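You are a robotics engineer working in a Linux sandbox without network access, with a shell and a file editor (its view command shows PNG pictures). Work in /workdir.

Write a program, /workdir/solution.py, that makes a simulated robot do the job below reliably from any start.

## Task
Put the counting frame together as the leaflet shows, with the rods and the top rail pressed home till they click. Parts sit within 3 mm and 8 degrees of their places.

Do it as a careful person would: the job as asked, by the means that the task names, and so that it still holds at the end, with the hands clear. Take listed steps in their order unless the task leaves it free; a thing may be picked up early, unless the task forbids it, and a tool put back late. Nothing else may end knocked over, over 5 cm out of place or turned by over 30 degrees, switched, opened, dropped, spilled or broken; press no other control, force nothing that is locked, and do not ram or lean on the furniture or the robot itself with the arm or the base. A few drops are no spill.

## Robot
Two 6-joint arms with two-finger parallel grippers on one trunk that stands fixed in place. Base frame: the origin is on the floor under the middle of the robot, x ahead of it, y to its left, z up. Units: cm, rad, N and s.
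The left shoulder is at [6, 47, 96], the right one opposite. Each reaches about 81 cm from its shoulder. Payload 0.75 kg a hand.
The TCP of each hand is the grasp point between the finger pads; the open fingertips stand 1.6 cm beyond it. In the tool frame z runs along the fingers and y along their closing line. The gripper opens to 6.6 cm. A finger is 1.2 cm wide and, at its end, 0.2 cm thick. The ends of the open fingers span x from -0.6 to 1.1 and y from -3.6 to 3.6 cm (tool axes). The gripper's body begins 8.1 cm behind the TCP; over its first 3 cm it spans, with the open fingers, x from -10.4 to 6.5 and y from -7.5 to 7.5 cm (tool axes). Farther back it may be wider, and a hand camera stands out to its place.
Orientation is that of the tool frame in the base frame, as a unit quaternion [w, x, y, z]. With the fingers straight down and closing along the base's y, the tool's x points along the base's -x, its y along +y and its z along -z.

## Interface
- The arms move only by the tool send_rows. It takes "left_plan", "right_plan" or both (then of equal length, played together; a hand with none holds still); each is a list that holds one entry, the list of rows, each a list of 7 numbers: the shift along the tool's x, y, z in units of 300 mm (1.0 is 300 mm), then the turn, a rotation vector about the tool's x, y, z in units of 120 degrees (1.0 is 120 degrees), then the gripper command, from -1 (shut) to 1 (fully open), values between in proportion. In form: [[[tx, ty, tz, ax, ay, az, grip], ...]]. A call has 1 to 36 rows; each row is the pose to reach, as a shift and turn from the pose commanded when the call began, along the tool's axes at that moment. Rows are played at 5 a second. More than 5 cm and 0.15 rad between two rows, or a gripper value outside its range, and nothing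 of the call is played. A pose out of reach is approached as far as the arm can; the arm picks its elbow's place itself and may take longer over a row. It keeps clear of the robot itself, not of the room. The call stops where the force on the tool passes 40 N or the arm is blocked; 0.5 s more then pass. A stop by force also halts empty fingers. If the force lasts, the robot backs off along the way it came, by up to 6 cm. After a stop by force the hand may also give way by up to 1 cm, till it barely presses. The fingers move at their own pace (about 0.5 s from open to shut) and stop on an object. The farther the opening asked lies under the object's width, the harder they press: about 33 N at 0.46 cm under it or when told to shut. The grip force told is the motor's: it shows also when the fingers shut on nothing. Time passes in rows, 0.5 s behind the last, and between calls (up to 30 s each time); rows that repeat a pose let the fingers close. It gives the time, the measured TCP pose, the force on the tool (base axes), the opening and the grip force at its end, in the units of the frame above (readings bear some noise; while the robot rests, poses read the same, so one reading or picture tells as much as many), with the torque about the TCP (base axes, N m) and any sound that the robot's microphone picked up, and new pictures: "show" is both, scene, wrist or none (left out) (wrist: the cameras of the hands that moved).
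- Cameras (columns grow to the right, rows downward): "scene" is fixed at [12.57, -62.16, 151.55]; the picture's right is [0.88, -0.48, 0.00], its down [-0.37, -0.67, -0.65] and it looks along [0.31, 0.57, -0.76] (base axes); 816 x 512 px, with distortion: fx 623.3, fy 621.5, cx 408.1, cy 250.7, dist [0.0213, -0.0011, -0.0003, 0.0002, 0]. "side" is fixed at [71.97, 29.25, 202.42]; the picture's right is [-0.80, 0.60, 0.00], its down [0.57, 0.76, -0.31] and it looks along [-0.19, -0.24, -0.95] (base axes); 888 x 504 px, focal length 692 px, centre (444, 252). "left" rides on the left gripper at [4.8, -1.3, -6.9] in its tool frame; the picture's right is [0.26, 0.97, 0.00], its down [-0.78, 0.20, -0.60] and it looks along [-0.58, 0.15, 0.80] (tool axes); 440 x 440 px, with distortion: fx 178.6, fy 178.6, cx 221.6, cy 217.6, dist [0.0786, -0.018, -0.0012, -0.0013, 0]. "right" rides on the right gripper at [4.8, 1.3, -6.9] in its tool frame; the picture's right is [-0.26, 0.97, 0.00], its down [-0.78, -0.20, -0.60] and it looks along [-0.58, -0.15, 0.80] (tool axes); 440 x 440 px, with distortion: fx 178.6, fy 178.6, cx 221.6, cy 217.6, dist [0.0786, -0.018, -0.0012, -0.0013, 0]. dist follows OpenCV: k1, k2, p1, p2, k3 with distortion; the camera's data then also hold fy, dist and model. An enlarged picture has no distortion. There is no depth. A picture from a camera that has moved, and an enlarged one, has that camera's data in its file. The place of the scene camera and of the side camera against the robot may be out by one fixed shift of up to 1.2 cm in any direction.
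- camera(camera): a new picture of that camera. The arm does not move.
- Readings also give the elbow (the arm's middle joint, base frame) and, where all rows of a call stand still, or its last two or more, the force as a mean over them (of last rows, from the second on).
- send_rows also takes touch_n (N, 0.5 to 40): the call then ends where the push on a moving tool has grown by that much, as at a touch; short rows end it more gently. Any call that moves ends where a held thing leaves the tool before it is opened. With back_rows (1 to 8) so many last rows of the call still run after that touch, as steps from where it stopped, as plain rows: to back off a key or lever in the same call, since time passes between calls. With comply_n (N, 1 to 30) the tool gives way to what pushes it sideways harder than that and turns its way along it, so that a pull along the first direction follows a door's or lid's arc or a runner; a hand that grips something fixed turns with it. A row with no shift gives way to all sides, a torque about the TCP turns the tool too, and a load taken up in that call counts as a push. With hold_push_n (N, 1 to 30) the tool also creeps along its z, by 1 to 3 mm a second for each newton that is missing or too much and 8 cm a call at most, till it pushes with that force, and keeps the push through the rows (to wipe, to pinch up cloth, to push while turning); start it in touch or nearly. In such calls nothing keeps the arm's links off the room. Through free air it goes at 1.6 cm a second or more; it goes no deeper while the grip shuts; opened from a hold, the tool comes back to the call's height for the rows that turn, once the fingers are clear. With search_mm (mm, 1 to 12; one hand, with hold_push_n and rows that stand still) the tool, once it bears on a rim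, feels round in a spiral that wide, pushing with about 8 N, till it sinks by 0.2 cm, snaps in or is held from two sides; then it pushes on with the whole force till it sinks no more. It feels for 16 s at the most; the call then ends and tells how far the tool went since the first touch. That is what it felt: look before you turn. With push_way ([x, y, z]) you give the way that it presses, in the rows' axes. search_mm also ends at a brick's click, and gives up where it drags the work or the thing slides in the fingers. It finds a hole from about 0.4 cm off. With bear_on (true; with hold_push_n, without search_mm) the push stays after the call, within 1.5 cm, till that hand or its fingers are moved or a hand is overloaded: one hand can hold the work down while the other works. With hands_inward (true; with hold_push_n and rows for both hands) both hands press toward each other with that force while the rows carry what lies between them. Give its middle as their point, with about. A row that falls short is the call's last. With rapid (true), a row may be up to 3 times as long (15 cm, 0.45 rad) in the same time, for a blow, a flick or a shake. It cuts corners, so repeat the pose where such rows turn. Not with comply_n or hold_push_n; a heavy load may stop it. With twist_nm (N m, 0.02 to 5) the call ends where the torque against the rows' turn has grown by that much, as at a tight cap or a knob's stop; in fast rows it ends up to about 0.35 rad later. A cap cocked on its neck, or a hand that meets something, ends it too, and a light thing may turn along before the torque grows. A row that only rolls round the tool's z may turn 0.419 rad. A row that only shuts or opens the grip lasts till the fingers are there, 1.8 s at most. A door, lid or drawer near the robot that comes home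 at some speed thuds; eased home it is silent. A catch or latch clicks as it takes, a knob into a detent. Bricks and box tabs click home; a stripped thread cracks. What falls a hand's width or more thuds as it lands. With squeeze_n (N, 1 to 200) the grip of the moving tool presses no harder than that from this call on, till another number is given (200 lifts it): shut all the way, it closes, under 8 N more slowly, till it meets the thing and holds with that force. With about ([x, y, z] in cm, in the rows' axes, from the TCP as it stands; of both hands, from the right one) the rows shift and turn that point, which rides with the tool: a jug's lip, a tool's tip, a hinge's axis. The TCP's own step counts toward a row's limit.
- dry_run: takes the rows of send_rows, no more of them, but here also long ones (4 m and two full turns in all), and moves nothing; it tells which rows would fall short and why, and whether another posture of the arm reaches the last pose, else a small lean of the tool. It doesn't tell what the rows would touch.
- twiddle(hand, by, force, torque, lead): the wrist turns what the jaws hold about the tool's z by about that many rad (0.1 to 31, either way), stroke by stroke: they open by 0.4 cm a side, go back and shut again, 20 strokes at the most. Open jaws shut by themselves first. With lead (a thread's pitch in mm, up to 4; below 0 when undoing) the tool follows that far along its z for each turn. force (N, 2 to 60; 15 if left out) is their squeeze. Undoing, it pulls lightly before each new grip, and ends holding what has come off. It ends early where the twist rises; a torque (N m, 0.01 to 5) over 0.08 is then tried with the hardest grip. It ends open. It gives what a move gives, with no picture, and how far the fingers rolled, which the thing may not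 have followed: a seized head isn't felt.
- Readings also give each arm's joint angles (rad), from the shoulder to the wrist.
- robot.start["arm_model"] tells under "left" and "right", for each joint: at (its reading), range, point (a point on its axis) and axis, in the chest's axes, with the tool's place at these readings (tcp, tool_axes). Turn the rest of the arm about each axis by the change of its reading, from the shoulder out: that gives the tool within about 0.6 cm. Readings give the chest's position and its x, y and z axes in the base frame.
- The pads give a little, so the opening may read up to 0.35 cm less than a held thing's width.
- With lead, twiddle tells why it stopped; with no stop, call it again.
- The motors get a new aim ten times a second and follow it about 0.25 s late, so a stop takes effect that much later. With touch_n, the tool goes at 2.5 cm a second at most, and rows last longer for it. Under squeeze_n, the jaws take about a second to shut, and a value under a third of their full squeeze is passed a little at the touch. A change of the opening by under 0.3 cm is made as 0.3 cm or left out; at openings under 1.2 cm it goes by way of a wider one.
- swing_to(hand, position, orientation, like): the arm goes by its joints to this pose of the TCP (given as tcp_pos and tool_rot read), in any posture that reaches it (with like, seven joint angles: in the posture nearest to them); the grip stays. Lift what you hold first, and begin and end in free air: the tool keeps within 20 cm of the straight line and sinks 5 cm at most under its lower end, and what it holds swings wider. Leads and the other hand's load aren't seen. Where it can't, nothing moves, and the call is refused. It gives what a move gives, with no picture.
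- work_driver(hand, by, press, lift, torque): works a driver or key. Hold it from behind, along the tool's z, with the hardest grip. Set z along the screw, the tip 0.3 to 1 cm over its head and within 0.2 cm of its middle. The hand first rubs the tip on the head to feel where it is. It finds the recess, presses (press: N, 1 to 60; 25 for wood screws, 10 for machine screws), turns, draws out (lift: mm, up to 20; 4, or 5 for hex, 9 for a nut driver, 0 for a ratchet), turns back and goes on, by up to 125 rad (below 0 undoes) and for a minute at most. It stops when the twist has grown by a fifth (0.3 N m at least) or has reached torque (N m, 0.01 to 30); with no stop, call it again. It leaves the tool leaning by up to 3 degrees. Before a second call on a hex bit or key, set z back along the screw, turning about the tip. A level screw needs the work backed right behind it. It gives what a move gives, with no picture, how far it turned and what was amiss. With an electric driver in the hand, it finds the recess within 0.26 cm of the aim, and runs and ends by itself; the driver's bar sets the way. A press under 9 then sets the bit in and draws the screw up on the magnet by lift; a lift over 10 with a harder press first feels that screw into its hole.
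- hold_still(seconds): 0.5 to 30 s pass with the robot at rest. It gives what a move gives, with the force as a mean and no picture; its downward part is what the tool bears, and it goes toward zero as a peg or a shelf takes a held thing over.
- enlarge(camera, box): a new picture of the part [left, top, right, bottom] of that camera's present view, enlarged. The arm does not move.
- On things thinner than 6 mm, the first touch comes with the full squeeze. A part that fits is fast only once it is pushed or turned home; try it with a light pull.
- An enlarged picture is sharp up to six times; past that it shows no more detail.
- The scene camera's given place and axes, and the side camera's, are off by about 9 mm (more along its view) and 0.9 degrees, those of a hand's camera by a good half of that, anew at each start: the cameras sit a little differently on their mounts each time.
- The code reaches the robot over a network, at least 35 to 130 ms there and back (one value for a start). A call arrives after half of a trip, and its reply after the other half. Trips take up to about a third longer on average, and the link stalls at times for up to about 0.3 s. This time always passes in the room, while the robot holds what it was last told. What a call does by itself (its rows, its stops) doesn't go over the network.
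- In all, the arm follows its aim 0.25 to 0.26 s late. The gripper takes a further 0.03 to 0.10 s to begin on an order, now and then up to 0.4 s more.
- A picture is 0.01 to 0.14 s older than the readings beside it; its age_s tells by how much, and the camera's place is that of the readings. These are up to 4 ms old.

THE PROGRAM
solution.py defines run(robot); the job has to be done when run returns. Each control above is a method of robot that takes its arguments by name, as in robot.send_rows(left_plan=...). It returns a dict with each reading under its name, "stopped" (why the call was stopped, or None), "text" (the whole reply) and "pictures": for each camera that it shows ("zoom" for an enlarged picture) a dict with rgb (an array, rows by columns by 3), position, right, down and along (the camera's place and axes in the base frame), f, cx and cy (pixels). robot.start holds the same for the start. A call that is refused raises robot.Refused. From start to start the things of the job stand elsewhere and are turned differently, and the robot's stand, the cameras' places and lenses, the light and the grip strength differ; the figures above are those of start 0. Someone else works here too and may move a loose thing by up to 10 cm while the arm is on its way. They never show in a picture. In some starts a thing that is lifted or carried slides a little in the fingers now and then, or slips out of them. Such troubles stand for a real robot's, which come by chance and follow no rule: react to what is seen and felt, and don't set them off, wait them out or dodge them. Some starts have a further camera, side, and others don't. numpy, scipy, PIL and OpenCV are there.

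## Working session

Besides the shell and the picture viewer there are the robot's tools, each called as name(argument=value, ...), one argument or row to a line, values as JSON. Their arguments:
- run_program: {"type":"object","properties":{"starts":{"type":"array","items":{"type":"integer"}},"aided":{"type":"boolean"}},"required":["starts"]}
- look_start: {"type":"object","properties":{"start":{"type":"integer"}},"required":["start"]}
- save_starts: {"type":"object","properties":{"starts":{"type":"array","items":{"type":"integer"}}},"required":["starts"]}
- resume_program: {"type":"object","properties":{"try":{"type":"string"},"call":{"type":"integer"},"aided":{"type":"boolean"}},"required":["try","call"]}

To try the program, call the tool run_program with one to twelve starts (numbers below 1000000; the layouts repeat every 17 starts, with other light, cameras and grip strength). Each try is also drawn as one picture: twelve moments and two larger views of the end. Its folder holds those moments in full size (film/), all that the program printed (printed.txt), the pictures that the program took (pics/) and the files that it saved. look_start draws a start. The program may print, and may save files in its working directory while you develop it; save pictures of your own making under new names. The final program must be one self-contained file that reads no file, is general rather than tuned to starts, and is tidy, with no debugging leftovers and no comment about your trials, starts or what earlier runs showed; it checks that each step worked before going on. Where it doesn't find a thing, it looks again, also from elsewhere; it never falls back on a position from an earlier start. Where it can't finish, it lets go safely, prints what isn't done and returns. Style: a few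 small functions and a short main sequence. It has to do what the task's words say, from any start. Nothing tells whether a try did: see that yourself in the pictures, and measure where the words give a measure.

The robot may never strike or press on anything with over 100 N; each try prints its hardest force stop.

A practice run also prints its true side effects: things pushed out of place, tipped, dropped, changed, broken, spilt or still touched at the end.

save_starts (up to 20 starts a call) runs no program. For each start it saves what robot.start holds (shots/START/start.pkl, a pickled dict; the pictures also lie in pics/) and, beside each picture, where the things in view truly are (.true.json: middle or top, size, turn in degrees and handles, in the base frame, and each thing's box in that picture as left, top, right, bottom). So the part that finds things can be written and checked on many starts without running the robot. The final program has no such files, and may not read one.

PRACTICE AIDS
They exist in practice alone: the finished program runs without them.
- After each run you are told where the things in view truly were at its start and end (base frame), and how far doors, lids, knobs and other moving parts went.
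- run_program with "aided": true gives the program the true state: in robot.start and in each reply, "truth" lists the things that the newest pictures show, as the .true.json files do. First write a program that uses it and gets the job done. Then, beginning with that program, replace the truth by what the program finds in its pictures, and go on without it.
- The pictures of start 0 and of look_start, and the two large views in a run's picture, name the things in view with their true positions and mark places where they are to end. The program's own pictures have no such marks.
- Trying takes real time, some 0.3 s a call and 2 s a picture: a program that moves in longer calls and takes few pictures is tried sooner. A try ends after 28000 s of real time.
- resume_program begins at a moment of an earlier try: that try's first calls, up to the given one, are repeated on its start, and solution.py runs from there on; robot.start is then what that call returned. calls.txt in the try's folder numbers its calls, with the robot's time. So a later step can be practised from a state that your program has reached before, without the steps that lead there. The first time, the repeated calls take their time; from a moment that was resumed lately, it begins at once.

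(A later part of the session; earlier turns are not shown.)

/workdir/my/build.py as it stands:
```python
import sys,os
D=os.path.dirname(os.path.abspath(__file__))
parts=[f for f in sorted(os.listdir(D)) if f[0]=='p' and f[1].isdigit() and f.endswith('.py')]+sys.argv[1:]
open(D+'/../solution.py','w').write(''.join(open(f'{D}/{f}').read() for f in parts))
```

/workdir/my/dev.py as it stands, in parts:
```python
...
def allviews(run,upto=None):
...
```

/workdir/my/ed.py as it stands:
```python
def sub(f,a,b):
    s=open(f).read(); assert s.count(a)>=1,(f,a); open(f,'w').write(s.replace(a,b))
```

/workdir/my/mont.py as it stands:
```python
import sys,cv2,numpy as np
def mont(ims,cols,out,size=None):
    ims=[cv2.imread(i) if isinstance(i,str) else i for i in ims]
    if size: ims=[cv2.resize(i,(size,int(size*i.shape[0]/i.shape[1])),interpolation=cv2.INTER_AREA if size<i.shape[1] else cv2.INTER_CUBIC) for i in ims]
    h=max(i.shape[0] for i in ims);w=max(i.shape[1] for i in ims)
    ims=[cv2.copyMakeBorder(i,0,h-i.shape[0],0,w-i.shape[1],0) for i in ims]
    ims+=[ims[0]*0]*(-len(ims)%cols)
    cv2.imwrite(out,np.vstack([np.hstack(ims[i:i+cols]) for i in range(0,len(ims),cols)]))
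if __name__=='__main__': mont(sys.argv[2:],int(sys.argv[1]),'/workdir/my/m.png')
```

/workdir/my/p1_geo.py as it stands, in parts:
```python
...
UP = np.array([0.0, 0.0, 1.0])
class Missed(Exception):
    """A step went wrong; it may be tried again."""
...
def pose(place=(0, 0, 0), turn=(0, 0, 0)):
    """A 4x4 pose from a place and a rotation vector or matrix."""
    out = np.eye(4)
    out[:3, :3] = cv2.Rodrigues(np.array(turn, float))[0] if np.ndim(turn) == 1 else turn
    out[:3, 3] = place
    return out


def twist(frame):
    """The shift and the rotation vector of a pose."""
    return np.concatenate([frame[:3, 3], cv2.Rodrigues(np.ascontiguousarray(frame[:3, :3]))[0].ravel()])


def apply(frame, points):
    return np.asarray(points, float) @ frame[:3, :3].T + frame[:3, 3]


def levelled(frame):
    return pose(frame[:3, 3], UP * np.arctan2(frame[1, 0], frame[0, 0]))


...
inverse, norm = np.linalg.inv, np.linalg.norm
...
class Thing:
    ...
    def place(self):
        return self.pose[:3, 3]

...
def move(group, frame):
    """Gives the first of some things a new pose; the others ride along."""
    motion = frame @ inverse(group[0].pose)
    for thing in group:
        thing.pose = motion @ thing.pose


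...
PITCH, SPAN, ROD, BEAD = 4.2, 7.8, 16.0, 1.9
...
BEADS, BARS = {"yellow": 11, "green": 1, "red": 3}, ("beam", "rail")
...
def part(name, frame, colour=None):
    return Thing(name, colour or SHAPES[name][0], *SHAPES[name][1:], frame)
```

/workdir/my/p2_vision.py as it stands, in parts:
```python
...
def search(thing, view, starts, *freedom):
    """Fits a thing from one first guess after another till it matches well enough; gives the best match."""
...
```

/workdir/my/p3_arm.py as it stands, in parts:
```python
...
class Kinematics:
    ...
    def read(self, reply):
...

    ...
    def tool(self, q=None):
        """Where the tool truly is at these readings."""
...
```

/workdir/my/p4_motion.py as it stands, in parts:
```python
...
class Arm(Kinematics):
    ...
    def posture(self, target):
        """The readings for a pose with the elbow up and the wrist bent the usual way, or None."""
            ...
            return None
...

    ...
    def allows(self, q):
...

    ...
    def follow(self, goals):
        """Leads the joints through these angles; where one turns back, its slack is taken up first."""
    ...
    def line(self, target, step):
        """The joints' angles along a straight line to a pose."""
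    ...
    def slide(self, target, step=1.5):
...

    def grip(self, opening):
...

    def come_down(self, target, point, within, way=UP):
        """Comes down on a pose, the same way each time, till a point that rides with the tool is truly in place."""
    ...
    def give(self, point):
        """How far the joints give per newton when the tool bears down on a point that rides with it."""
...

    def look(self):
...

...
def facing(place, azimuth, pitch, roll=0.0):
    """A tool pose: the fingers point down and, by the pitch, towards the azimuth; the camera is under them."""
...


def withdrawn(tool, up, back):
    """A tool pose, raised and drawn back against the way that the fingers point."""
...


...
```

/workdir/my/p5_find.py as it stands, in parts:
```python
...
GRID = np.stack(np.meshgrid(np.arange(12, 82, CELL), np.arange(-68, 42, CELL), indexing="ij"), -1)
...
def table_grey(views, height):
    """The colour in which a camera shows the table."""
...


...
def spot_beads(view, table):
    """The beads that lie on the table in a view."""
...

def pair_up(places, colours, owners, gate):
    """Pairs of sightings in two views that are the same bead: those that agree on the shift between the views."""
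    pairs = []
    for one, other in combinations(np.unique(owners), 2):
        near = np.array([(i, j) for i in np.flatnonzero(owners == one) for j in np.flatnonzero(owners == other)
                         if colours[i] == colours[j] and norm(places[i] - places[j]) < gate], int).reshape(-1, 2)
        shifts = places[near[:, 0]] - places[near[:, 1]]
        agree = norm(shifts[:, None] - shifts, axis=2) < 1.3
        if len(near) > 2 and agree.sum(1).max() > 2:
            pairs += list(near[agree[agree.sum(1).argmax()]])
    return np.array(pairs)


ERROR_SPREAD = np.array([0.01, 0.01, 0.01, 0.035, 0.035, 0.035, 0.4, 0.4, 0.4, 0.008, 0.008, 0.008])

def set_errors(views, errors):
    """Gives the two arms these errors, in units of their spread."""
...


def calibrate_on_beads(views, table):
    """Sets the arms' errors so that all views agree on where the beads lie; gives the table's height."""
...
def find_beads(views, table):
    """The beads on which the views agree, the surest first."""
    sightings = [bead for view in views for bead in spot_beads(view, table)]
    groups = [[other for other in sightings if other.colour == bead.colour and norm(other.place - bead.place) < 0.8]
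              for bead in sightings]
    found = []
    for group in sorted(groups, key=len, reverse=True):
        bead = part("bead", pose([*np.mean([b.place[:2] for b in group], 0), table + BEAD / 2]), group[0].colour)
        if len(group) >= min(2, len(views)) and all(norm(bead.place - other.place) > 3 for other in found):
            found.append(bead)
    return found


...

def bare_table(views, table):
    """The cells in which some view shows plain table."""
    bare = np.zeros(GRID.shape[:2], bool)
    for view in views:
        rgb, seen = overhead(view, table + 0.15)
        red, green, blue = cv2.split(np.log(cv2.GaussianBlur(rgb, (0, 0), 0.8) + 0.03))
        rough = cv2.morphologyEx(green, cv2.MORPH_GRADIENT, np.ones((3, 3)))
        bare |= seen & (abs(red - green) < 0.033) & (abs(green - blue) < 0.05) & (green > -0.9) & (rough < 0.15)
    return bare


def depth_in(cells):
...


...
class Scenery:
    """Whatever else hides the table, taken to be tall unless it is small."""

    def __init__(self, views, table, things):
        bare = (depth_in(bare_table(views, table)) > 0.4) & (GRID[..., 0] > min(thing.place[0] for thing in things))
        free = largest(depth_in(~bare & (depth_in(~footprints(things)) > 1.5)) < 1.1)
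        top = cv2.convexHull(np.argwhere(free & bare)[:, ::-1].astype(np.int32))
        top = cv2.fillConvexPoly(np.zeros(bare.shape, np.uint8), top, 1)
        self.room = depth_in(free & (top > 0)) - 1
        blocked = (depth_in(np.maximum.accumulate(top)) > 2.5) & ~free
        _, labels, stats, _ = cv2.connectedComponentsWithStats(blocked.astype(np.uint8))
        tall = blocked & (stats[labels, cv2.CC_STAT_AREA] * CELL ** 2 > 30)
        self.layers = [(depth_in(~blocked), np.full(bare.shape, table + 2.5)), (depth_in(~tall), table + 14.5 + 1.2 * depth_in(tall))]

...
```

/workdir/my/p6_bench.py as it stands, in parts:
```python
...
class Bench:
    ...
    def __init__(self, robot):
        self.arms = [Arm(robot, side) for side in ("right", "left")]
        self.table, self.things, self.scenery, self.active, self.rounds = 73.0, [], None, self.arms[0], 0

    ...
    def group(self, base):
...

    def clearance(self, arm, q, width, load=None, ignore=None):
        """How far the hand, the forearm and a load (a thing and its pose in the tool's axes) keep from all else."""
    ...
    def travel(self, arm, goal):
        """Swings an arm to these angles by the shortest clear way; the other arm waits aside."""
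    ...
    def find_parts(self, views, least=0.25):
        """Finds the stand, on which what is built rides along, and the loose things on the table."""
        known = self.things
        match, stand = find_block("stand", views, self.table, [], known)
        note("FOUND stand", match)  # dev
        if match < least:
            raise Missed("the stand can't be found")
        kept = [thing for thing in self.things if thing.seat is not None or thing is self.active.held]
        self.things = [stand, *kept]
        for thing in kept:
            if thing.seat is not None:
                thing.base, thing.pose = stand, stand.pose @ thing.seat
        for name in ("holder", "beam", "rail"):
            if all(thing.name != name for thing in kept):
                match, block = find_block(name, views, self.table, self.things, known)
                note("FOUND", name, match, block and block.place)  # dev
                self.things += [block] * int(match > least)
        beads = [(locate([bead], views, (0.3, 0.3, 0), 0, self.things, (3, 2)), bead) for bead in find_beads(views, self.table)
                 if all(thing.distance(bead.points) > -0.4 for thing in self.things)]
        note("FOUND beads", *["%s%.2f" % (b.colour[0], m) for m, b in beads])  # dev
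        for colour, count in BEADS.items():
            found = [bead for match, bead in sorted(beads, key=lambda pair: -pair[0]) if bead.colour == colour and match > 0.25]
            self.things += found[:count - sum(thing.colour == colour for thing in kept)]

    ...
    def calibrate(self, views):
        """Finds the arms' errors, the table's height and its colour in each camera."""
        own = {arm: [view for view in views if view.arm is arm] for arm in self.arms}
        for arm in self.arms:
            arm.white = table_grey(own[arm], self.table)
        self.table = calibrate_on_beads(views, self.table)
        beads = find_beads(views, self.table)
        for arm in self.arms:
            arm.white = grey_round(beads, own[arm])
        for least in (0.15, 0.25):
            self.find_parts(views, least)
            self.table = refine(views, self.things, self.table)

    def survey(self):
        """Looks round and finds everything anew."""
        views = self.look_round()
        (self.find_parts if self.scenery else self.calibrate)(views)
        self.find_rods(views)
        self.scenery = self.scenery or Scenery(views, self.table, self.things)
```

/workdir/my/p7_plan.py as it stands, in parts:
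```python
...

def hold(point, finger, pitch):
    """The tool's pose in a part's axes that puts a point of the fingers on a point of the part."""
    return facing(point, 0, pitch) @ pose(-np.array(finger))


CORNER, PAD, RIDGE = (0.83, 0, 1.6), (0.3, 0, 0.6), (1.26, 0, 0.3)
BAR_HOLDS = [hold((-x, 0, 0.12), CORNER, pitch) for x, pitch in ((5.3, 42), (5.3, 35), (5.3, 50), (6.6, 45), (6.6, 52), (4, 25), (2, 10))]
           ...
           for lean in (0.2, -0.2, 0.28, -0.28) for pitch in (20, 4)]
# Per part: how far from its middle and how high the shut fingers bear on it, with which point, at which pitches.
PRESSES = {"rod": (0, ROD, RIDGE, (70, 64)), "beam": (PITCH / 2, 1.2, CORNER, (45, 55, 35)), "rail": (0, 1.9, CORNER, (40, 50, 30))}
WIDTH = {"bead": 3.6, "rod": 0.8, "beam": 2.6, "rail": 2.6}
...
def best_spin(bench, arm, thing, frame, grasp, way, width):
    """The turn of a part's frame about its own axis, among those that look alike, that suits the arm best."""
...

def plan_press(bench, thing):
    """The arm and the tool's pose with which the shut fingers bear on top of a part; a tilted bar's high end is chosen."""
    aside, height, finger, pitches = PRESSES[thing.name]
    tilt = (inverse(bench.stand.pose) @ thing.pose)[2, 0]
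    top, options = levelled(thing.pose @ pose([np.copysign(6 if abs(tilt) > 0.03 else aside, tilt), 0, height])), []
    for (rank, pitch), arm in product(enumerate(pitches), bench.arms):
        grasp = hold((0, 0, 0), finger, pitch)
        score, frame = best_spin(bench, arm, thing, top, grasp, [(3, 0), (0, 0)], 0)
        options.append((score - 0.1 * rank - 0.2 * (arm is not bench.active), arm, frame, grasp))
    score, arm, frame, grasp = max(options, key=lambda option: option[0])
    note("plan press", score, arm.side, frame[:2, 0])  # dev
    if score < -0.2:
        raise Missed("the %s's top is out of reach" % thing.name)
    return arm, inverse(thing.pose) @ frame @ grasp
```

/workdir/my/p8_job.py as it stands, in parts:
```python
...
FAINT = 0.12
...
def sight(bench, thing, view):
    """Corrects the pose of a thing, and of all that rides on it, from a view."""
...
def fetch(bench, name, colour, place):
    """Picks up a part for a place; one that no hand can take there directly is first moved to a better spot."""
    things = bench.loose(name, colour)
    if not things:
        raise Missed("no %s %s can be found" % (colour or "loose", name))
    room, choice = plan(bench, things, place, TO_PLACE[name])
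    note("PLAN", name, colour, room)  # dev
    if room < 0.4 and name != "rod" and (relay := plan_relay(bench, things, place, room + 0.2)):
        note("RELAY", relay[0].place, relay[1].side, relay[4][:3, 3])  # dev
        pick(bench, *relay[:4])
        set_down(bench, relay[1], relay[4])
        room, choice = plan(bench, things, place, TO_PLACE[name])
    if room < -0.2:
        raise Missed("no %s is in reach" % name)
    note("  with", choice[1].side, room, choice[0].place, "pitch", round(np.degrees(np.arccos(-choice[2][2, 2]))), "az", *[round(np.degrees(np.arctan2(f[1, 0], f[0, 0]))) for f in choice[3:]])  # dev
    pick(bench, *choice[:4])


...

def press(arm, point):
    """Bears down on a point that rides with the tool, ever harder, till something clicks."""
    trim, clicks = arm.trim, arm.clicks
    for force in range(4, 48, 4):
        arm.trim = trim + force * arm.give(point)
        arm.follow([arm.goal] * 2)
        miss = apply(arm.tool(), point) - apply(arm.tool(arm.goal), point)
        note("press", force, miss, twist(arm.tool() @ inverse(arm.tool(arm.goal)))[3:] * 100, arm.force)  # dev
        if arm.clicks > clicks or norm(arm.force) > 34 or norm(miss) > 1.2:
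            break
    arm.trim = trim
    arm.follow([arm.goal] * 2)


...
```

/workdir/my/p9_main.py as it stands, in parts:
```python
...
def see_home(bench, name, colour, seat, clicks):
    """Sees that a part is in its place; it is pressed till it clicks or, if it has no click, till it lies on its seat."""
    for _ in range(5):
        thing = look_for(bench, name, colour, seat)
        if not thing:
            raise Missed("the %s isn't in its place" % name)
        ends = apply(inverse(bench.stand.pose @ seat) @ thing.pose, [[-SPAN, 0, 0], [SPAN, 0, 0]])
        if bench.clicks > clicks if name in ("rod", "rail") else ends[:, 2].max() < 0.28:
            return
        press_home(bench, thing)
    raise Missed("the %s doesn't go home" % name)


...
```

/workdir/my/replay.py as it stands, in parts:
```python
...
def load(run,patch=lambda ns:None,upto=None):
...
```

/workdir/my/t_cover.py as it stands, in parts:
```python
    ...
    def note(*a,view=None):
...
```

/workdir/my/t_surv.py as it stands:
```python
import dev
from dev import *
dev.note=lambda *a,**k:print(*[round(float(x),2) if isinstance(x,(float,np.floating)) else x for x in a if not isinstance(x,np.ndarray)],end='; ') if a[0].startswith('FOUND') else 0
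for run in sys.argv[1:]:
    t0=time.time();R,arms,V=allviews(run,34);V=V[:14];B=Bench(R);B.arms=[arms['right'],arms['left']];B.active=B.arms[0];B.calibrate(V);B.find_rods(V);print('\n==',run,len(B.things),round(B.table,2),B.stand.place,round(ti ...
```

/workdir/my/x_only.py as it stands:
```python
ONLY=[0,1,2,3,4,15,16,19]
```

View /workdir/my/m.png

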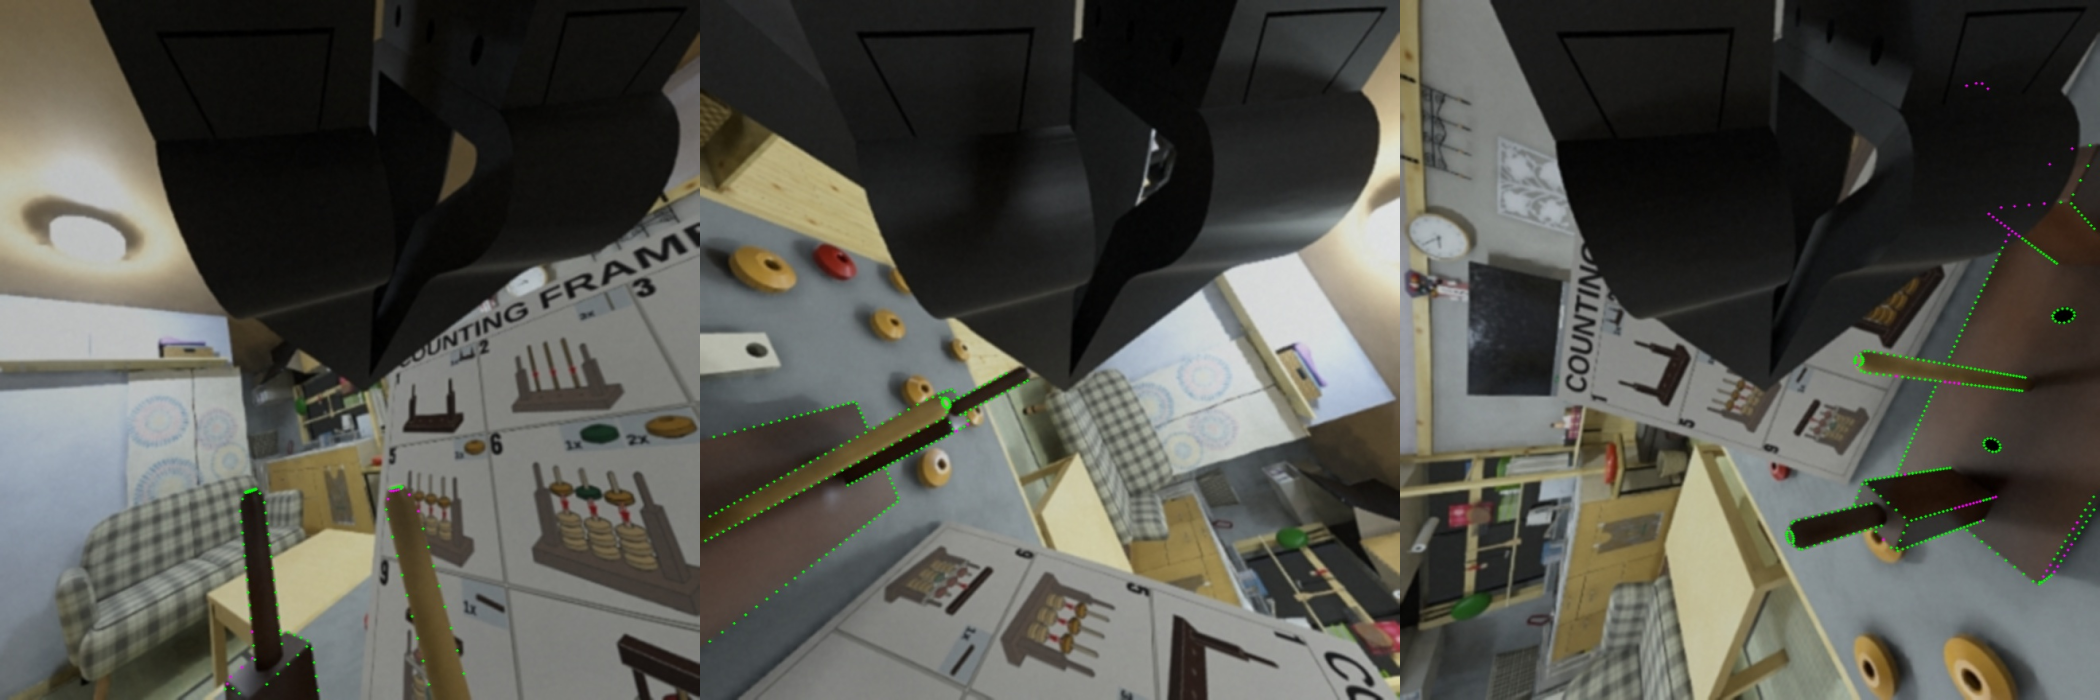

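```bash
cd /workdir/my; cat ed.py; python - <<'E'
from ed import sub
sub('p7_plan.py','''def hold(point, finger, pitch):
    """The tool's pose in a part's axes that puts a point of the fingers on a point of the part."""
    return facing(point, 0, pitch) @ pose(-np.array(finger))


CORNER, PAD, RIDGE = (0.83, 0, 1.6), (0.3, 0, 0.6), (1.26, 0, 0.3)''','''def hold(point, finger, pitch, roll=0):
    """The tool's pose in a part's axes that puts a point of the fingers on a point of the part."""
    return facing(point, 0, pitch, roll) @ pose(-np.array(finger))


CORNER, PAD = (0.83, 0, 1.6), (0.3, 0, 0.6)''')
sub('p7_plan.py','''# Per part: how far from its middle and how high the shut fingers bear on it, with which point, at which pitches.
PRESSES = {"rod": (0, ROD, RIDGE, (70, 64)), "beam": (PITCH / 2, 1.2, CORNER, (45, 55, 35)), "rail": (0, 1.9, CORNER, (40, 50, 30))}''',
'''# Per part: how far from its middle and how high the shut fingers bear on it, and with which point, pitch and roll.
PRESSES = {"rod": (0, ROD, [((0.3, -0.7 * side, 0.2), pitch, 90 * side) for side in (1, -1) for pitch in (64, 57)]),
           "beam": (PITCH / 2, 1.2, [(CORNER, pitch) for pitch in (45, 55, 35)]),
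           "rail": (0, 1.9, [(CORNER, pitch) for pitch in (40, 50, 30)])}''')
s=open('p7_plan.py').read()
s=s[:s.index('def plan_press')]+'''def plan_press(bench, thing):
    """The arm, its pose in the part's axes and its point with which to bear on a part; a tilted bar's high end is chosen."""
    aside, height, ways = PRESSES[thing.name]
    tilt = (inverse(bench.stand.pose) @ thing.pose)[2, 0] * (thing.name in BARS)
    top, options = levelled(thing.pose @ pose([np.copysign(6 if abs(tilt) > 0.03 else aside, tilt), 0, height])), []
    for (rank, way), arm in product(enumerate(ways), bench.arms):
        grasp = hold((0, 0, 0), *way)
        score, frame = best_spin(bench, arm, thing, top, grasp, [(3, 0), (0, 0)], 0)
        options.append((score - 0.1 * rank - 0.2 * (arm is not bench.active), arm, frame, grasp, way[0]))
    score, arm, frame, grasp, finger = max(options, key=lambda option: option[0])
    note("plan press", score, arm.side, frame[:2, 0], finger)  # dev
    if score < -0.2:
        raise Missed("the %s's top is out of reach" % thing.name)
    return arm, inverse(thing.pose) @ frame @ grasp, finger
'''
open('p7_plan.py','w').write(s)
s=open('p8_job.py').read()
s=s[:s.index('def press(arm')]+'''def press(arm, point, aside):
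    """Bears down on a point that rides with the tool, draws it aside and presses ever harder, till something clicks."""
    trim, clicks, target = arm.trim, arm.clicks, arm.tool(arm.goal)
    for force in (3, *range(4, 48, 4)):
        arm.trim = trim + force * arm.give(point)
        arm.follow(arm.line(pose(aside * (force > 3)) @ target, 0.2) + arm.line(pose(aside * (force > 3)) @ target, 50))
        miss = apply(arm.tool(), point) - apply(arm.tool(arm.goal), point)
        note("press", force, miss, twist(arm.tool() @ inverse(arm.tool(arm.goal)))[3:] * 100, arm.force)  # dev
        if arm.clicks > clicks or norm(arm.force) > 34 or norm(miss) > 1.2:
            break
    arm.trim = trim
    arm.follow([arm.goal] * 2)


def press_home(bench, thing):
    """Presses a part down with the shut fingers; a rod that leans in its hole is drawn upright by its top."""
    arm, grasp, finger = plan_press(bench, thing)
    before, lean = bench.stand.pose, np.zeros(3)
    arm.grip(0)
    bench.travel(arm, arm.posture(withdrawn(thing.pose @ grasp, 3, 0)))
    view = arm.look()
    sight(bench, bench.stand, view)
    if thing.name == "rod":
        sight(bench, thing, view)
        lean = (apply(thing.pose, UP * ROD) - apply(bench.stand.pose @ thing.seat, UP * ROD)) * [1, 1, 0]
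        note("LEAN", lean)  # dev
    arm.come_down(withdrawn(thing.pose @ grasp, 0.5, 0), finger, 0.12)
    arm.slide(withdrawn(thing.pose @ grasp, -0.1, 0), 0.3)
    press(arm, finger, -lean)
    arm.slide(withdrawn(arm.tool(arm.goal), 3, 0))
    move(bench.group(bench.stand), before)


# Per part: how it may sit off its seat, as first guesses and as the play round them in height and in tilt.
ASKEW = {"rod": ([pose(turn=(0, lean, 0)) for lean in (0, 0.035, -0.035)], 0.1, (0.02, 0.02, 0)), "bead": ([pose()], 0.2, 0),
         "beam": ([pose(UP * 0.8 * k) for k in range(7)], 0.4, (0, 0.05, 0)), "rail": ([pose()], 0.4, (0, 0.05, 0))}


def look_for(bench, name, colour, seat):
    """Looks at a seat from in front and then from the sides; gives the part if it is there, though perhaps askew."""
    arm, stand, thing = bench.active, bench.stand, part(name, bench.stand.pose @ seat, colour)
    bench.things = [other for other in bench.things if other.seat is not seat] + [thing]
    thing.seat, (guesses, play, tilt) = seat, ASKEW[name]
    for azimuth in np.array([12, -15, 35, -40]) * (1 if arm.side == "right" else -1):
        goal = arm.posture(withdrawn(facing(apply(stand.pose @ seat, thing.solids[0].middle), azimuth, 39), 9.5, 10))
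        if not arm.allows(goal) or bench.clearance(arm, goal, 6.6) < 1:
            continue
        bench.travel(arm, goal)
        arm.grip(6.6)
        view = arm.look()
        sight(bench, stand, view)
        starts = [stand.pose @ seat @ guess for guess in guesses]
        match = search(thing, view, starts, (0.05, 0.05, play), tilt, bench.things, (max(4, 20 * play), 4, 2, 2), None, FAINT)
        note("INSPECT", name, match, twist(inverse(stand.pose @ seat) @ thing.pose) * [1, 1, 1, 100, 100, 1], view=view)  # dev
        if match > 0.55 and (name in BARS or norm(thing.place - starts[0][:3, 3]) < 0.45):
            thing.base = stand
            return thing
    bench.things.remove(thing)
    return None
'''
open('p8_job.py','w').write(s)
sub('p8_job.py','''        arm.follow(arm.line(pose(aside * (force > 3)) @ target, 0.2) + arm.line(pose(aside * (force > 3)) @ target, 50))
''','''        arm.slide(pose(aside * (force > 3)) @ target, 0.2)
''')
sub('p8_job.py','if room < -0.2:\n        raise Missed("no %s is in reach"','if room < -0.55:\n        raise Missed("no %s is in reach"')
sub('p9_main.py','''else ends[:, 2].max() < 0.28:
            return''','''else name == "bead" or ends[:, 2].max() < 0.28:
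            thing.pose = bench.stand.pose @ seat
            return''')
sub('p5_find.py','''        if len(group) >= min(2, len(views)) and all(''','''        if all(''')
sub('p5_find.py','''    """The beads on which the views agree, the surest first."""''','''    """The beads that the views show, those seen most often first."""''')
sub('p5_find.py','''def bare_table(views, table):
    """The cells in which some view shows plain table."""''','''def bare_table(views, table, front):
    """The cells behind a front line in which some view shows plain table."""''')
sub('p5_find.py','''    return bare

''','''    return (depth_in(bare) > 0.4) & (GRID[..., 0] > front)

''')
sub('p5_find.py','''    def __init__(self, views, table, things):
        bare = (depth_in(bare_table(views, table)) > 0.4) & (GRID[..., 0] > min(thing.place[0] for thing in things))
''','''    def __init__(self, bare, table, things):
''')
sub('p6_bench.py','''        self.scenery = self.scenery or Scenery(views, self.table, self.things)''','''        self.bare = self.bare | bare_table(views, self.table, min(thing.place[0] for thing in self.things if thing is not self.active.held))
        self.scenery = Scenery(self.bare, self.table, self.things)''')
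sub('p6_bench.py','''        self.table, self.things, self.scenery, self.active, self.rounds = 73.0, [], None, self.arms[0], 0''','''        self.table, self.things, self.bare, self.scenery = 73.0, [], False, None
        self.active, self.rounds = self.arms[0], 0''')
sub('p6_bench.py','int(match > least)','int(match > least + 0.08)')
E
time python t_surv.py 020_start14 020_start16 020_start13 020_start1 020_start8 2>&1 | cut -c1-900
```

```text
def sub(f,a,b):
    s=open(f).read(); assert s.count(a)>=1,(f,a); open(f,'w').write(s.replace(a,b))
FOUND stand 0.45; FOUND holder 0.42; FOUND beam 0.63; FOUND rail 0.56; FOUND beads r0.55 y0.42 y0.56 r0.61 y0.41 y0.50 y0.44 y0.52 y0.55 g0.63 r0.12 y0.55 y0.56 r0.67 y0.58 y0.17 y0.10 y0.57 y0.20 r0.07 y0.05 g0.04 y0.07 y0.09; FOUND stand 0.45; FOUND holder 0.41; FOUND beam 0.68; FOUND rail 0.55; FOUND beads y0.42 r0.55 y0.55 y0.43 r0.60 y0.50 y0.46 y0.54 y0.55 g0.63 y0.55 y0.17 y0.53 r0.12 r0.68 y0.57 y0.10 y0.56 y0.21 r0.06 y0.08 y0.05 y0.06; FOUND rod 0.52; FOUND rod 0.57; FOUND rod 0.6; 
== 020_start14 22 72.87 [42.81  -8.857 72.871] 21
FOUND stand 0.51; FOUND holder 0.43; FOUND beam 0.74; FOUND rail 0.6; FOUND beads y0.46 y0.42 r0.61 g0.59 y0.43 y0.54 y0.37 r0.61 y0.49 y0.55 y0.50 y0.58 r0.61 y0.62 y0.21 y0.53 y0.05 y0.04 y0.05 y0.17 y0.05 y0.06 y0.06 y0.08 y0.18 y0.20; FOUND stand 0.51; FOUND holder 0.44; FOUND beam 0.74; FOUND rail 0.6; FOUND beads y0.47 y0.43 y0.43 r0.61 g0.59 y0.54 y0.38 r0.61 y0.50 y0.55 y0.51 y0.58 r0.61 y0.62 y0.20 y0.54 y0.05 y0.06 y0.09 y0.08; FOUND rod 0.59; FOUND rod 0.61; FOUND rod 0.64; 
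== 020_start16 22 72.94 [54.851 -4.794 72.945] 21
FOUND stand 0.49; FOUND holder 0.39; FOUND beam 0.57; FOUND rail 0.54; FOUND beads y0.45 y0.43 r0.52 g0.57 y0.36 y0.49 y0.47 y0.49 y0.50 r0.57 r0.64 y0.54 y0.52 y0.49 y0.14 y0.13 y0.50 y0.20 y0.04 y0.04 y0.04 y0.05; FOUND stand 0.5; FOUND holder 0.4; FOUND beam 0.57; FOUND rail 0.54; FOUND beads y0.36 y0.45 y0.43 r0.51 g0.58 y0.50 y0.48 y0.49 y0.49 r0.58 r0.63 y0.50 y0.54 y0.50 y0.12 y0.50 y0.14 y0.04 y0.04 y0.04 y0.05; FOUND rod 0.52; FOUND rod 0.54; FOUND rod 0.57; 
== 020_start13 22 72.88 [ 53.263 -15.414  72.876] 24
FOUND stand 0.46; FOUND holder 0.42; FOUND beam 0.69; FOUND rail 0.54; FOUND beads y0.40 y0.38 y0.41 r0.58 y0.53 y0.50 y0.53 y0.53 r0.60 y0.56 g0.62 y0.67 y0.64 y0.14 r0.69 y0.64 y0.16 r0.05; FOUND stand 0.48; FOUND holder 0.48; FOUND beam 0.69; FOUND rail 0.56; FOUND beads y0.40 y0.41 r0.58 y0.55 y0.38 y0.53 y0.53 y0.54 r0.59 y0.59 g0.62 y0.65 y0.63 y0.13 r0.68 y0.65 y0.20 y0.14 r0.05; FOUND rod 0.61; FOUND rod 0.65; FOUND rod 0.64; 
== 020_start1 22 73.13 [48.879 -6.146 73.13 ] 23
FOUND stand 0.26; FOUND holder 0.29; FOUND beam 0.32; FOUND rail 0.25; FOUND beads y0.39 y0.57 y0.53 y0.26 r0.67 y0.34 y0.23 y0.16 y0.48 y0.62 y0.58 r0.25 y0.49 y0.40 r0.66 y0.57 g0.60 y0.11 y0.07 y0.04 y0.07 y0.15 y0.08 y0.05; FOUND stand 0.32; FOUND holder 0.37; FOUND beam 0.5; FOUND rail 0.5; FOUND beads y0.40 y0.28 y0.42 y0.22 r0.68 y0.51 y0.49 y0.59 y0.58 y0.46 y0.48 y0.41 r0.65 r0.29 y0.61 g0.61 y0.02 y0.07 y0.16 y0.04 y0.04 y0.06; FOUND rod 0.57; FOUND rod 0.57; FOUND rod 0.59; 
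== 020_start8 22 72.82 [46.005 -2.707 72.817] 34
real	2m3.682s
user	2m35.674s
sys	0m0.409s
```

```bash
cd /workdir/runs; for d in 019_* 020_*; do echo $d $(grep -m2 "FOUND stand" $d/log.txt | cut -d' ' -f4) $(grep -m1 "TRUE stand" $d/log.txt | cut -d' ' -f4-6) $(grep -m1 "survey" $d/log.txt | cut -d' ' -f3-); done; grep -E "FOUND|survey" 020_start8/log.txt | cut -c1-150 | head -40
```

```text
019_start0 0.46 0.48 [57.3, -9.2, 81.6] 22 73.02 [56.96 -9.01 73.02]
019_start1 0.46 0.48 [49.4, -5.9, 81.6] 22 73.12 [48.82 -6.2 73.12]
019_start10 0.43 0.46 [48.5, -15.8, 81.6] 22 72.96 [ 48.62 -15.5 72.96]
019_start5 0.5 0.5 [57.6, -6.2, 81.6] 22 72.91 [57.7 -5.56 72.91]
019_start6 0.47 0.49 [54.4, -0.1, 81.6] 22 72.85 [54.74 -0.64 72.85]
019_start7 0.49 0.49 [53.5, -4.9, 81.6] 22 72.85 [53.52 -4.71 72.85]
019_start8 0.45 0.47 [45.1, -3.0, 81.6] 22 72.85 [45.95 -2.79 72.85]
019_start9 0.45 0.49 [46.8, -9.1, 81.6] 22 73.05 [47.19 -9.02 73.05]
020_start0 0.46 0.47 [57.3, -9.2, 81.6] 22 72.75 [57.06 -9.08 72.75]
020_start1 0.46 0.48 [49.4, -5.9, 81.6] 22 73.13 [48.88 -6.15 73.13]
020_start11 0.49 0.5 [48.0, -2.1, 81.6] 22 72.69 [48.25 -2.56 72.69]
020_start12 0.5 0.5 [54.6, -0.8, 81.6] 22 72.92 [54.41 -0.54 72.92]
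020_start13 0.5 0.5 [53.4, -15.1, 81.6] 22 72.87 [ 53.26 -15.41 72.87]
020_start14 0.46 0.46 [43.1, -8.9, 81.6] 21 72.88 [42.81 -8.86 72.88]
020_start15 0.5 0.5 [54.7, -0.3, 81.6] 22 73.0 [54.74 -0.54 73. ]
020_start16 0.51 0.51 [54.5, -5.4, 81.6] 22 72.95 [54.85 -4.8 72.95]
020_start8 0.26 0.32 [45.1, -3.0, 81.6] 22 72.82 [46.01 -2.71 72.82]
[32] FOUND stand 0.26
[32] FOUND holder 0.27 [ 48.67 -23.11  72.2 ]
[32] FOUND beam 0.32 [40.32 -7.75 72.2 ]
[32] FOUND rail 0.25 [26.2 -3.1 72.2]
[32] FOUND beads y0.39 y0.58 y0.53 y0.26 r0.67 y0.35 y0.23 y0.15 y0.47 y0.62 y0.58 r0.25 y0.49 y0.40 r0.66 y0.57 g0.60
[32] FOUND stand 0.32
[32] FOUND holder 0.34 [ 47.36 -22.96  72.89]
[32] FOUND beam 0.49 [39.26 -8.33 72.89]
[32] FOUND rail 0.48 [25.43 -3.89 72.89]
[32] FOUND beads y0.40 y0.42 y0.21 y0.28 r0.68 y0.51 y0.49 y0.61 y0.57 y0.45 y0.48 y0.41 r0.65 r0.28 y0.59 g0.61
[32] FOUND rod 0.57
[32] FOUND rod 0.58
[32] FOUND rod 0.59
[32] survey 22 72.82 [46.01 -2.71 72.82]
[697] FOUND stand 0.36
[697] FOUND holder 0.55 [ 46.81 -22.38  72.82]
[697] FOUND rail 0.54 [32.67 -7.89 72.82]
[697] FOUND beads r0.06 r0.02
[697] FOUND rod 0.04
[697] FOUND rod 0.04
[697] FOUND rod 0.04
[697] survey 22 72.82 [46.02 -2.72 72.82]
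```

```bash
cd /workdir/my; cat > t_cal.py <<'E'
import dev
from dev import *
for run in sys.argv[1:]:
    R,arms,V=allviews(run,34);V=V[:14];table=73.0
    C=pickle.load(open(R.dir+'/rec.pkl','rb'))['cal']
    for a in arms.values(): a.white=table_grey([v for v in V if v.arm is a],73.)
    print(run,{s:(a.white,C['white'][s]) for s,a in arms.items()})
    views=V
    sightings = [(k, bead) for k, view in enumerate(views) for bead in spot_beads(view, table)]
    owners, colours = np.array([k for k, _ in sightings]), [bead.colour for _, bead in sightings]
    rays = np.array([apply(views[k].back, bead.place) for k, bead in sightings])
    def places(unknowns):
        set_errors(views, unknowns)
        frames = np.array([view.pose for view in views])[owners]
        eyes, ways = frames[:, :3, 3], np.einsum("nij,nj->ni", frames[:, :3, :3], rays)
        return eyes + ways * (table + 2 * unknowns[24] + BEAD / 2 - eyes[:, 2:]) / ways[:, 2:]
    def misses(unknowns, pairs):
        return np.r_[np.diff(places(unknowns)[pairs], axis=1).ravel() / 0.3, unknowns * 0.3]
    good=np.r_[C['err']['left']/ERROR_SPREAD,C['err']['right']/ERROR_SPREAD,(C['table']-73)/2];G=places(good)
    print(np.bincount(owners));print('good',good.round(1))
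    unknowns = np.zeros(25)
    for gate in (8, 3, 1):
        pairs = pair_up(places(unknowns), colours, owners, gate)
        r= least_squares(misses, unknowns, args=(pairs,), loss="cauchy" if gate < 8 else "soft_l1", max_nfev=25);unknowns=r.x
        ok=norm(np.diff(G[pairs],axis=1)[:,0],axis=1)<1
        print(gate,len(pairs),ok.sum(),r.status,r.nfev,np.median(norm(np.diff(places(unknowns)[pairs],axis=1)[:,0],axis=1)).round(2),unknowns.round(1))
        if gate==8:
            import collections
            print(collections.Counter(tuple(map(int,owners[p])) for p in pairs[~ok]))
E
python t_cal.py 020_start8 019_start8 020_start1
```

```text
020_start8 {'left': (array([132.727, 136.264, 130.848]), array([122.58 , 130.172, 128.105])), 'right': (array([139.705, 140.342, 129.75 ]), array([126.029, 130.217, 122.91 ]))}
[10  5 10  1 10  8  4  7  1  7  3  9  4  1]
good [ 1.7  0.9 -0.1 -1.9 -1.  -2.3 -0.6 -0.1 -1.6  1.8  1.3 -1.8  0.1  0.3 -0.1  0.4 -1.4  0.2  0.4 -1.3 -0.9 -0.4 -1.3 -0.6 -0.1]
8 62 60 2 10 0.07 [-3.5  3.5 -0.4 -1.8 -1.1 -1.7 -0.5 -0.5 -2.   1.1 -0.1  0.4 -2.  -1.5  2.   0.4 -2.1  0.1  0.2 -0.8  0.5  0.5 -0.7 -0.6 -0.5]
Counter({(2, 4): 1, (4, 9): 1})
3 70 67 2 14 0.08 [-4.   2.7 -0.1 -1.8 -1.1 -1.7 -0.3 -0.6 -2.   1.  -0.3  0.2 -2.1 -1.4  1.2  0.3 -2.   0.   0.2 -0.5  0.4  0.6 -0.9 -0.7 -0.4]
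1 69 67 2 8 0.07 [-4.2  2.4  0.  -1.8 -1.1 -1.7 -0.3 -0.6 -1.9  1.  -0.3  0.2 -2.2 -1.6  1.1  0.3 -2.   0.   0.2 -0.5  0.4  0.7 -1.  -0.7 -0.4]
019_start8 {'left': (array([132.862, 136.399, 130.96 ]), array([121.466, 128.314, 126.644])), 'right': (array([139.341, 139.893, 129.327]), array([128.906, 133.258, 127.38 ]))}
[10  4 10  1 11  7  4  6  1  7  3  9  4  2]
good [ 1.9  0.8 -0.2 -1.9 -1.  -2.3 -0.6 -0.1 -1.6  1.9  1.4 -1.8  0.1  0.   0.2  0.4 -1.4  0.2  0.4 -1.3 -0.9 -0.3 -1.2 -0.7 -0.1]
8 70 67 2 9 0.08 [ 0.7  3.4 -0.2 -1.8 -1.  -1.7 -0.1 -0.4 -1.9  1.5 -0.5  0.1 -0.1 -0.2  1.8  0.6 -1.8  0.1 -0.1 -1.2  0.1  0.2 -0.1 -0.  -0.4]
Counter({(4, 9): 1, (4, 11): 1, (9, 11): 1})
3 115 108 2 14 0.08 [ 1.7  0.8  0.6 -1.8 -1.1 -1.7 -0.1 -0.7 -1.7  1.3 -0.4  0.1  0.3 -0.4  1.4  0.5 -1.7  0.2  0.4 -1.3 -0.4 -0.2 -0.8 -0.6 -0.2]
1 104 104 2 5 0.07 [ 1.9  1.   0.3 -1.8 -1.  -1.7 -0.1 -0.6 -1.7  1.4 -0.4  0.1  0.2 -0.6  1.5  0.5 -1.7  0.2  0.5 -1.4 -0.3 -0.2 -0.9 -0.6 -0.2]
020_start1 {'left': (array([147.945, 151.081, 146.022]), array([138.525, 142.829, 138.915])), 'right': (array([137.374, 140.829, 133.846]), array([127.649, 132.721, 128.491]))}
[ 9  6 12  6  9  6  5  6  1 10  6 12  7  1]
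good [ 1.5 -0.3 -0.3 -0.7  0.7 -2.9  0.  -0.5 -1.2  0.   0.9 -2.2  0.3  0.5 -0.7 -1.   1.7 -0.1 -0.1  0.8  0.  -0.9 -1.5 -0.3  0.1]
8 109 105 2 10 0.11 [-0.2  0.2 -0.3 -0.6  0.8 -2.3  0.4 -0.3 -1.6  0.  -0.8 -0.1  0.1 -0.2  1.3 -0.7  1.6 -0.1 -0.5  1.1 -0.2 -0.5  0.1  0.1  0.3]
Counter({(2, 4): 1, (9, 10): 1, (9, 12): 1, (11, 12): 1})
3 216 211 2 16 0.1 [ 1.8 -0.3 -0.2 -0.6  0.7 -2.2  0.3 -0.5 -1.2  0.  -0.6 -0.   0.1 -0.   0.3 -0.9  1.5  0.   0.1  0.9 -0.2 -0.9 -0.8 -0.6  0.1]
1 231 231 2 6 0.1 [ 1.8 -0.5  0.1 -0.6  0.7 -2.2  0.3 -0.5 -1.2  0.  -0.5  0.   0.2 -0.3  0.6 -0.9  1.5  0.1  0.3  0.9 -0.2 -1.  -1.1 -0.8  0.2]
```

```bash
cd /workdir/my; cat > t_cal.py <<'E'
import dev
from dev import *
rng=np.random.default_rng(0)
for run in sys.argv[1:]:
    R,arms,V=allviews(run,34);V=V[:14];table=73.0
    C=pickle.load(open(R.dir+'/rec.pkl','rb'))['cal']
    for a in arms.values(): a.white=table_grey([v for v in V if v.arm is a],73.)
    views=V
    all_s = [(k, bead) for k, view in enumerate(views) for bead in spot_beads(view, table)]
    all_r = np.array([apply(views[k].back, bead.place) for k, bead in all_s]);out={}
    for trial in range(4):
        keep=np.flatnonzero(rng.random(len(all_s))>0.2*(trial>0));sightings=[all_s[i] for i in keep];rays=all_r[keep]
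        owners, colours = np.array([k for k, _ in sightings]), [bead.colour for _, bead in sightings]
        def places(unknowns):
            set_errors(views, unknowns)
            frames = np.array([view.pose for view in views])[owners]
            eyes, ways = frames[:, :3, 3], np.einsum("nij,nj->ni", frames[:, :3, :3], rays)
            return eyes + ways * (table + 2 * unknowns[24] + BEAD / 2 - eyes[:, 2:]) / ways[:, 2:]
        def misses(unknowns, pairs):
            return np.r_[np.diff(places(unknowns)[pairs], axis=1).ravel() / 0.3, unknowns * 0.3]
        good=np.r_[C['err']['left']/ERROR_SPREAD,C['err']['right']/ERROR_SPREAD,(C['table']-73)/2];G=places(good)
        for gates in ((8,3,1),(8,8,3,1)):
            unknowns = np.zeros(25)
            for gate in gates:
                pairs = pair_up(places(unknowns), colours, owners, gate)
                unknowns= least_squares(misses, unknowns, args=(pairs,), loss="cauchy" if gate < 8 else "soft_l1", max_nfev=25).x
            D=places(unknowns)-G;out.setdefault(gates,[]).append('%.2f'%norm(np.median(D[owners<7],0)-np.median(D[owners>=7],0)))
    print(run,*[' '.join(v)+' |' for v in out.values()],flush=True)
E
(python t_cal.py 020_start{0,1,8,11,12,13,14} > /tmp/a.txt &  python t_cal.py 020_start{15,16} 019_start{5,6,7,9,10} > /tmp/b.txt; wait); cat /tmp/a.txt /tmp/b.txt
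```

```text
020_start0 0.03 0.04 0.03 0.06 | 0.03 0.04 0.03 0.06 |
020_start1 0.21 0.14 0.16 1.04 | 0.21 0.14 0.16 0.09 |
020_start8 2.05 0.98 0.20 2.56 | 0.17 2.54 0.20 0.71 |
020_start11 0.12 0.11 0.10 0.19 | 0.12 0.11 0.10 0.12 |
020_start12 0.05 0.09 0.13 0.05 | 0.05 0.09 0.13 0.05 |
020_start13 0.06 0.08 0.07 0.07 | 0.06 0.08 0.07 0.07 |
020_start14 0.06 0.03 0.10 0.05 | 0.06 0.03 0.10 0.05 |
020_start15 0.04 0.06 0.08 0.09 | 0.04 0.06 0.08 0.09 |
020_start16 0.04 0.05 0.08 0.08 | 0.04 0.05 0.08 0.08 |
019_start5 0.03 0.02 0.07 0.07 | 0.03 0.02 0.07 0.07 |
019_start6 0.02 0.03 0.06 0.07 | 0.02 0.03 0.06 0.07 |
019_start7 0.06 0.04 0.07 0.05 | 0.06 0.04 0.07 0.05 |
019_start9 0.07 0.03 0.20 0.26 | 0.07 0.03 0.20 0.26 |
019_start10 0.08 0.07 0.06 0.05 | 0.08 0.07 0.06 0.05 |
```

```bash
cd /workdir/my; python - <<'E'
from ed import sub
s=open('p5_find.py').read()
a=s.index('def pair_up');b=s.index('ERROR_SPREAD = ')
s=s[:a]+'''def agreeing(pairs, places, owners):
    """Those pairs of sightings that agree on the shift between their two views."""
    kept = []
    for both in np.unique(owners[pairs], axis=0):
        near = pairs[(owners[pairs] == both).all(1)]
        shifts = places[near[:, 0]] - places[near[:, 1]]
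        agree = norm(shifts[:, None] - shifts, axis=2) < 1.3
        kept += list(near[agree[agree.sum(1).argmax()]]) * int(agree.sum(1).max() > 2)
    return np.array(kept)


'''+s[b:]
open('p5_find.py','w').write(s)
sub('p5_find.py','''    unknowns = np.zeros(25)
    for gate in (8, 3, 1):
        pairs = pair_up(places(unknowns), colours, owners, gate)
        unknowns = least_squares(misses, unknowns, args=(pairs,), loss="cauchy" if gate < 8 else "soft_l1", max_nfev=25).x
''','''    unknowns = np.zeros(25)
    for gate in (8, 3, 2, 1):
        seen = places(unknowns)
        pairs = np.array([(i, j) for (i, (one, bead)), (j, (other, twin)) in combinations(enumerate(sightings), 2)
                          if one != other and bead.colour == twin.colour and norm(seen[i] - seen[j]) < gate
                          and (gate < 8 or views[one].arm is views[other].arm)])
        pairs = pairs if gate < 8 else agreeing(pairs, seen, owners)
        unknowns = least_squares(misses, unknowns, args=(pairs,), loss="cauchy" if gate < 3 else "soft_l1", max_nfev=25).x
''')
sub('p5_find.py','''    owners, colours = np.array([k for k, _ in sightings]), [bead.colour for _, bead in sightings]
''','''    owners = np.array([k for k, _ in sightings])
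''')
E
cat > t_cal.py <<'E'
import dev
from dev import *
rng=np.random.default_rng(0);spot=dev.spot_beads
for run in sys.argv[1:]:
    R,arms,V=allviews(run,34);V=V[:14]
    C=pickle.load(open(R.dir+'/rec.pkl','rb'))['cal']
    for a in arms.values(): a.white=table_grey([v for v in V if v.arm is a],73.)
    S={v:spot(v,73.) for v in V};rays={v:[apply(v.back,b.place) for b in S[v]] for v in V}
    def P(t):
        out=[]
        for v in V:
            for r in rays[v]:
                w=v.pose[:3,:3]@r;out.append([*(v.eye+w*(t+.95-v.eye[2])/w[2])[:2],v.arm.side=='left'])
        return np.array(out)
    set_errors(V,np.r_[C['err']['left']/ERROR_SPREAD,C['err']['right']/ERROR_SPREAD]);G=P(C['table']);out=[]
    for trial in range(5):
        set_errors(V,np.zeros(24));dev.spot_beads=lambda v,t:[b for b in S[v] if rng.random()>0.2*(trial>0)]
        t=calibrate_on_beads(V,73.);D=(P(t)-G)[:,:2];L=G[:,2]>0
        out.append('%.2f/%.1f'%(norm(np.median(D[L],0)-np.median(D[~L],0)),t-C['table']))
    print(run,*out,flush=True)
E
(python t_cal.py 020_start{0,1,8,11,12,13,14} > /tmp/a.txt &  python t_cal.py 020_start{15,16} 019_start{5,6,7,8,9,10} > /tmp/b.txt; wait); cat /tmp/a.txt /tmp/b.txt
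```

```text
020_start0 0.04/0.2 0.05/0.3 0.05/0.2 0.05/0.3 0.07/0.1
020_start1 0.16/0.1 0.14/0.1 0.15/0.2 0.15/0.2 0.16/0.1
020_start8 0.14/-0.2 2.14/-1.1 0.22/-0.3 0.38/-0.3 0.14/-0.2
020_start11 0.14/-0.5 0.13/-0.3 0.12/-0.5 0.10/-0.6 0.14/-0.5
020_start12 0.15/0.1 0.11/0.5 0.15/0.1 0.18/0.1 0.15/0.1
020_start13 0.06/0.2 0.05/0.2 0.07/0.2 0.06/0.2 0.05/0.3
020_start14 0.05/0.2 0.06/0.2 0.05/0.2 0.05/0.2 0.05/0.1
020_start15 0.04/0.2 0.01/-0.0 0.06/0.2 0.07/0.2 0.04/0.2
020_start16 0.05/0.1 0.06/0.0 0.05/0.0 0.04/0.1 0.04/0.1
019_start5 0.04/0.2 0.04/0.2 0.05/0.3 0.05/0.3 0.04/0.2
019_start6 0.13/-0.0 0.14/0.1 0.48/-0.2 0.19/-0.1 1.23/0.3
019_start7 0.07/0.2 0.06/0.1 0.08/0.2 0.09/0.1 0.07/0.1
019_start8 0.09/-0.0 0.14/-0.1 1.58/-1.3 11.79/-1.3 0.02/0.2
019_start9 0.03/-0.2 0.09/0.0 0.04/-0.3 0.07/-0.1 0.06/-0.2
019_start10 0.08/0.5 0.08/0.4 0.05/0.4 0.08/0.4 0.09/0.6
```

```bash
cd /workdir/my; python - <<'E'
from ed import sub
sub('p5_find.py','for gate in (8, 3, 2, 1):','for gate, across in ((8, False), (8, True), (3, True), (1, True)):')
sub('p5_find.py','(gate < 8 or views[one].arm','(across or views[one].arm')
sub('p5_find.py','loss="cauchy" if gate < 3 else "soft_l1"','loss="cauchy" if across else "soft_l1"')
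E
sed -i 's/range(5)/range(9)/' t_cal.py
(python t_cal.py 020_start{1,8,11} > /tmp/a.txt &  python t_cal.py 019_start{6,8,9} > /tmp/b.txt; wait); cat /tmp/a.txt /tmp/b.txt
```

```text
020_start1 0.16/0.1 0.17/0.2 0.11/0.0 0.12/-0.0 0.15/0.3 0.15/0.2 0.16/0.1 0.12/0.1 0.16/0.1
020_start8 0.14/-0.2 0.21/-0.3 0.08/-0.3 0.18/-0.5 0.06/-0.1 0.40/0.1 0.20/-0.3 0.22/-0.1 0.17/-0.3
020_start11 0.14/-0.5 0.14/-0.5 0.18/-0.6 0.11/-0.5 0.11/-0.7 0.18/-0.4 0.14/-0.6 0.17/-0.5 0.17/-0.4
019_start6 0.13/-0.0 0.07/-0.0 0.04/0.0 0.09/0.1 0.02/0.2 0.11/0.1 0.11/0.1 0.09/0.1 0.12/-0.1
019_start8 0.09/-0.0 0.14/0.0 0.05/-0.0 1.16/0.1 0.23/0.0 0.07/-0.1 0.11/-0.1 0.33/0.1 0.08/-0.2
019_start9 0.03/-0.2 0.09/0.2 0.13/-0.3 0.08/-0.4 0.06/-0.2 0.03/-0.2 0.08/-0.1 0.14/0.1 0.07/-0.1
```

```bash
cd /workdir/my; python - <<'E'
from ed import sub
sub('p6_bench.py','for least in (0.15, 0.25):','for least in (0.15, 0.2, 0.25):')
E
echo 'ONLY=[0,1,2]' > x_only.py; python build.py x_only.py rec.py
```

```text
(no output)
```

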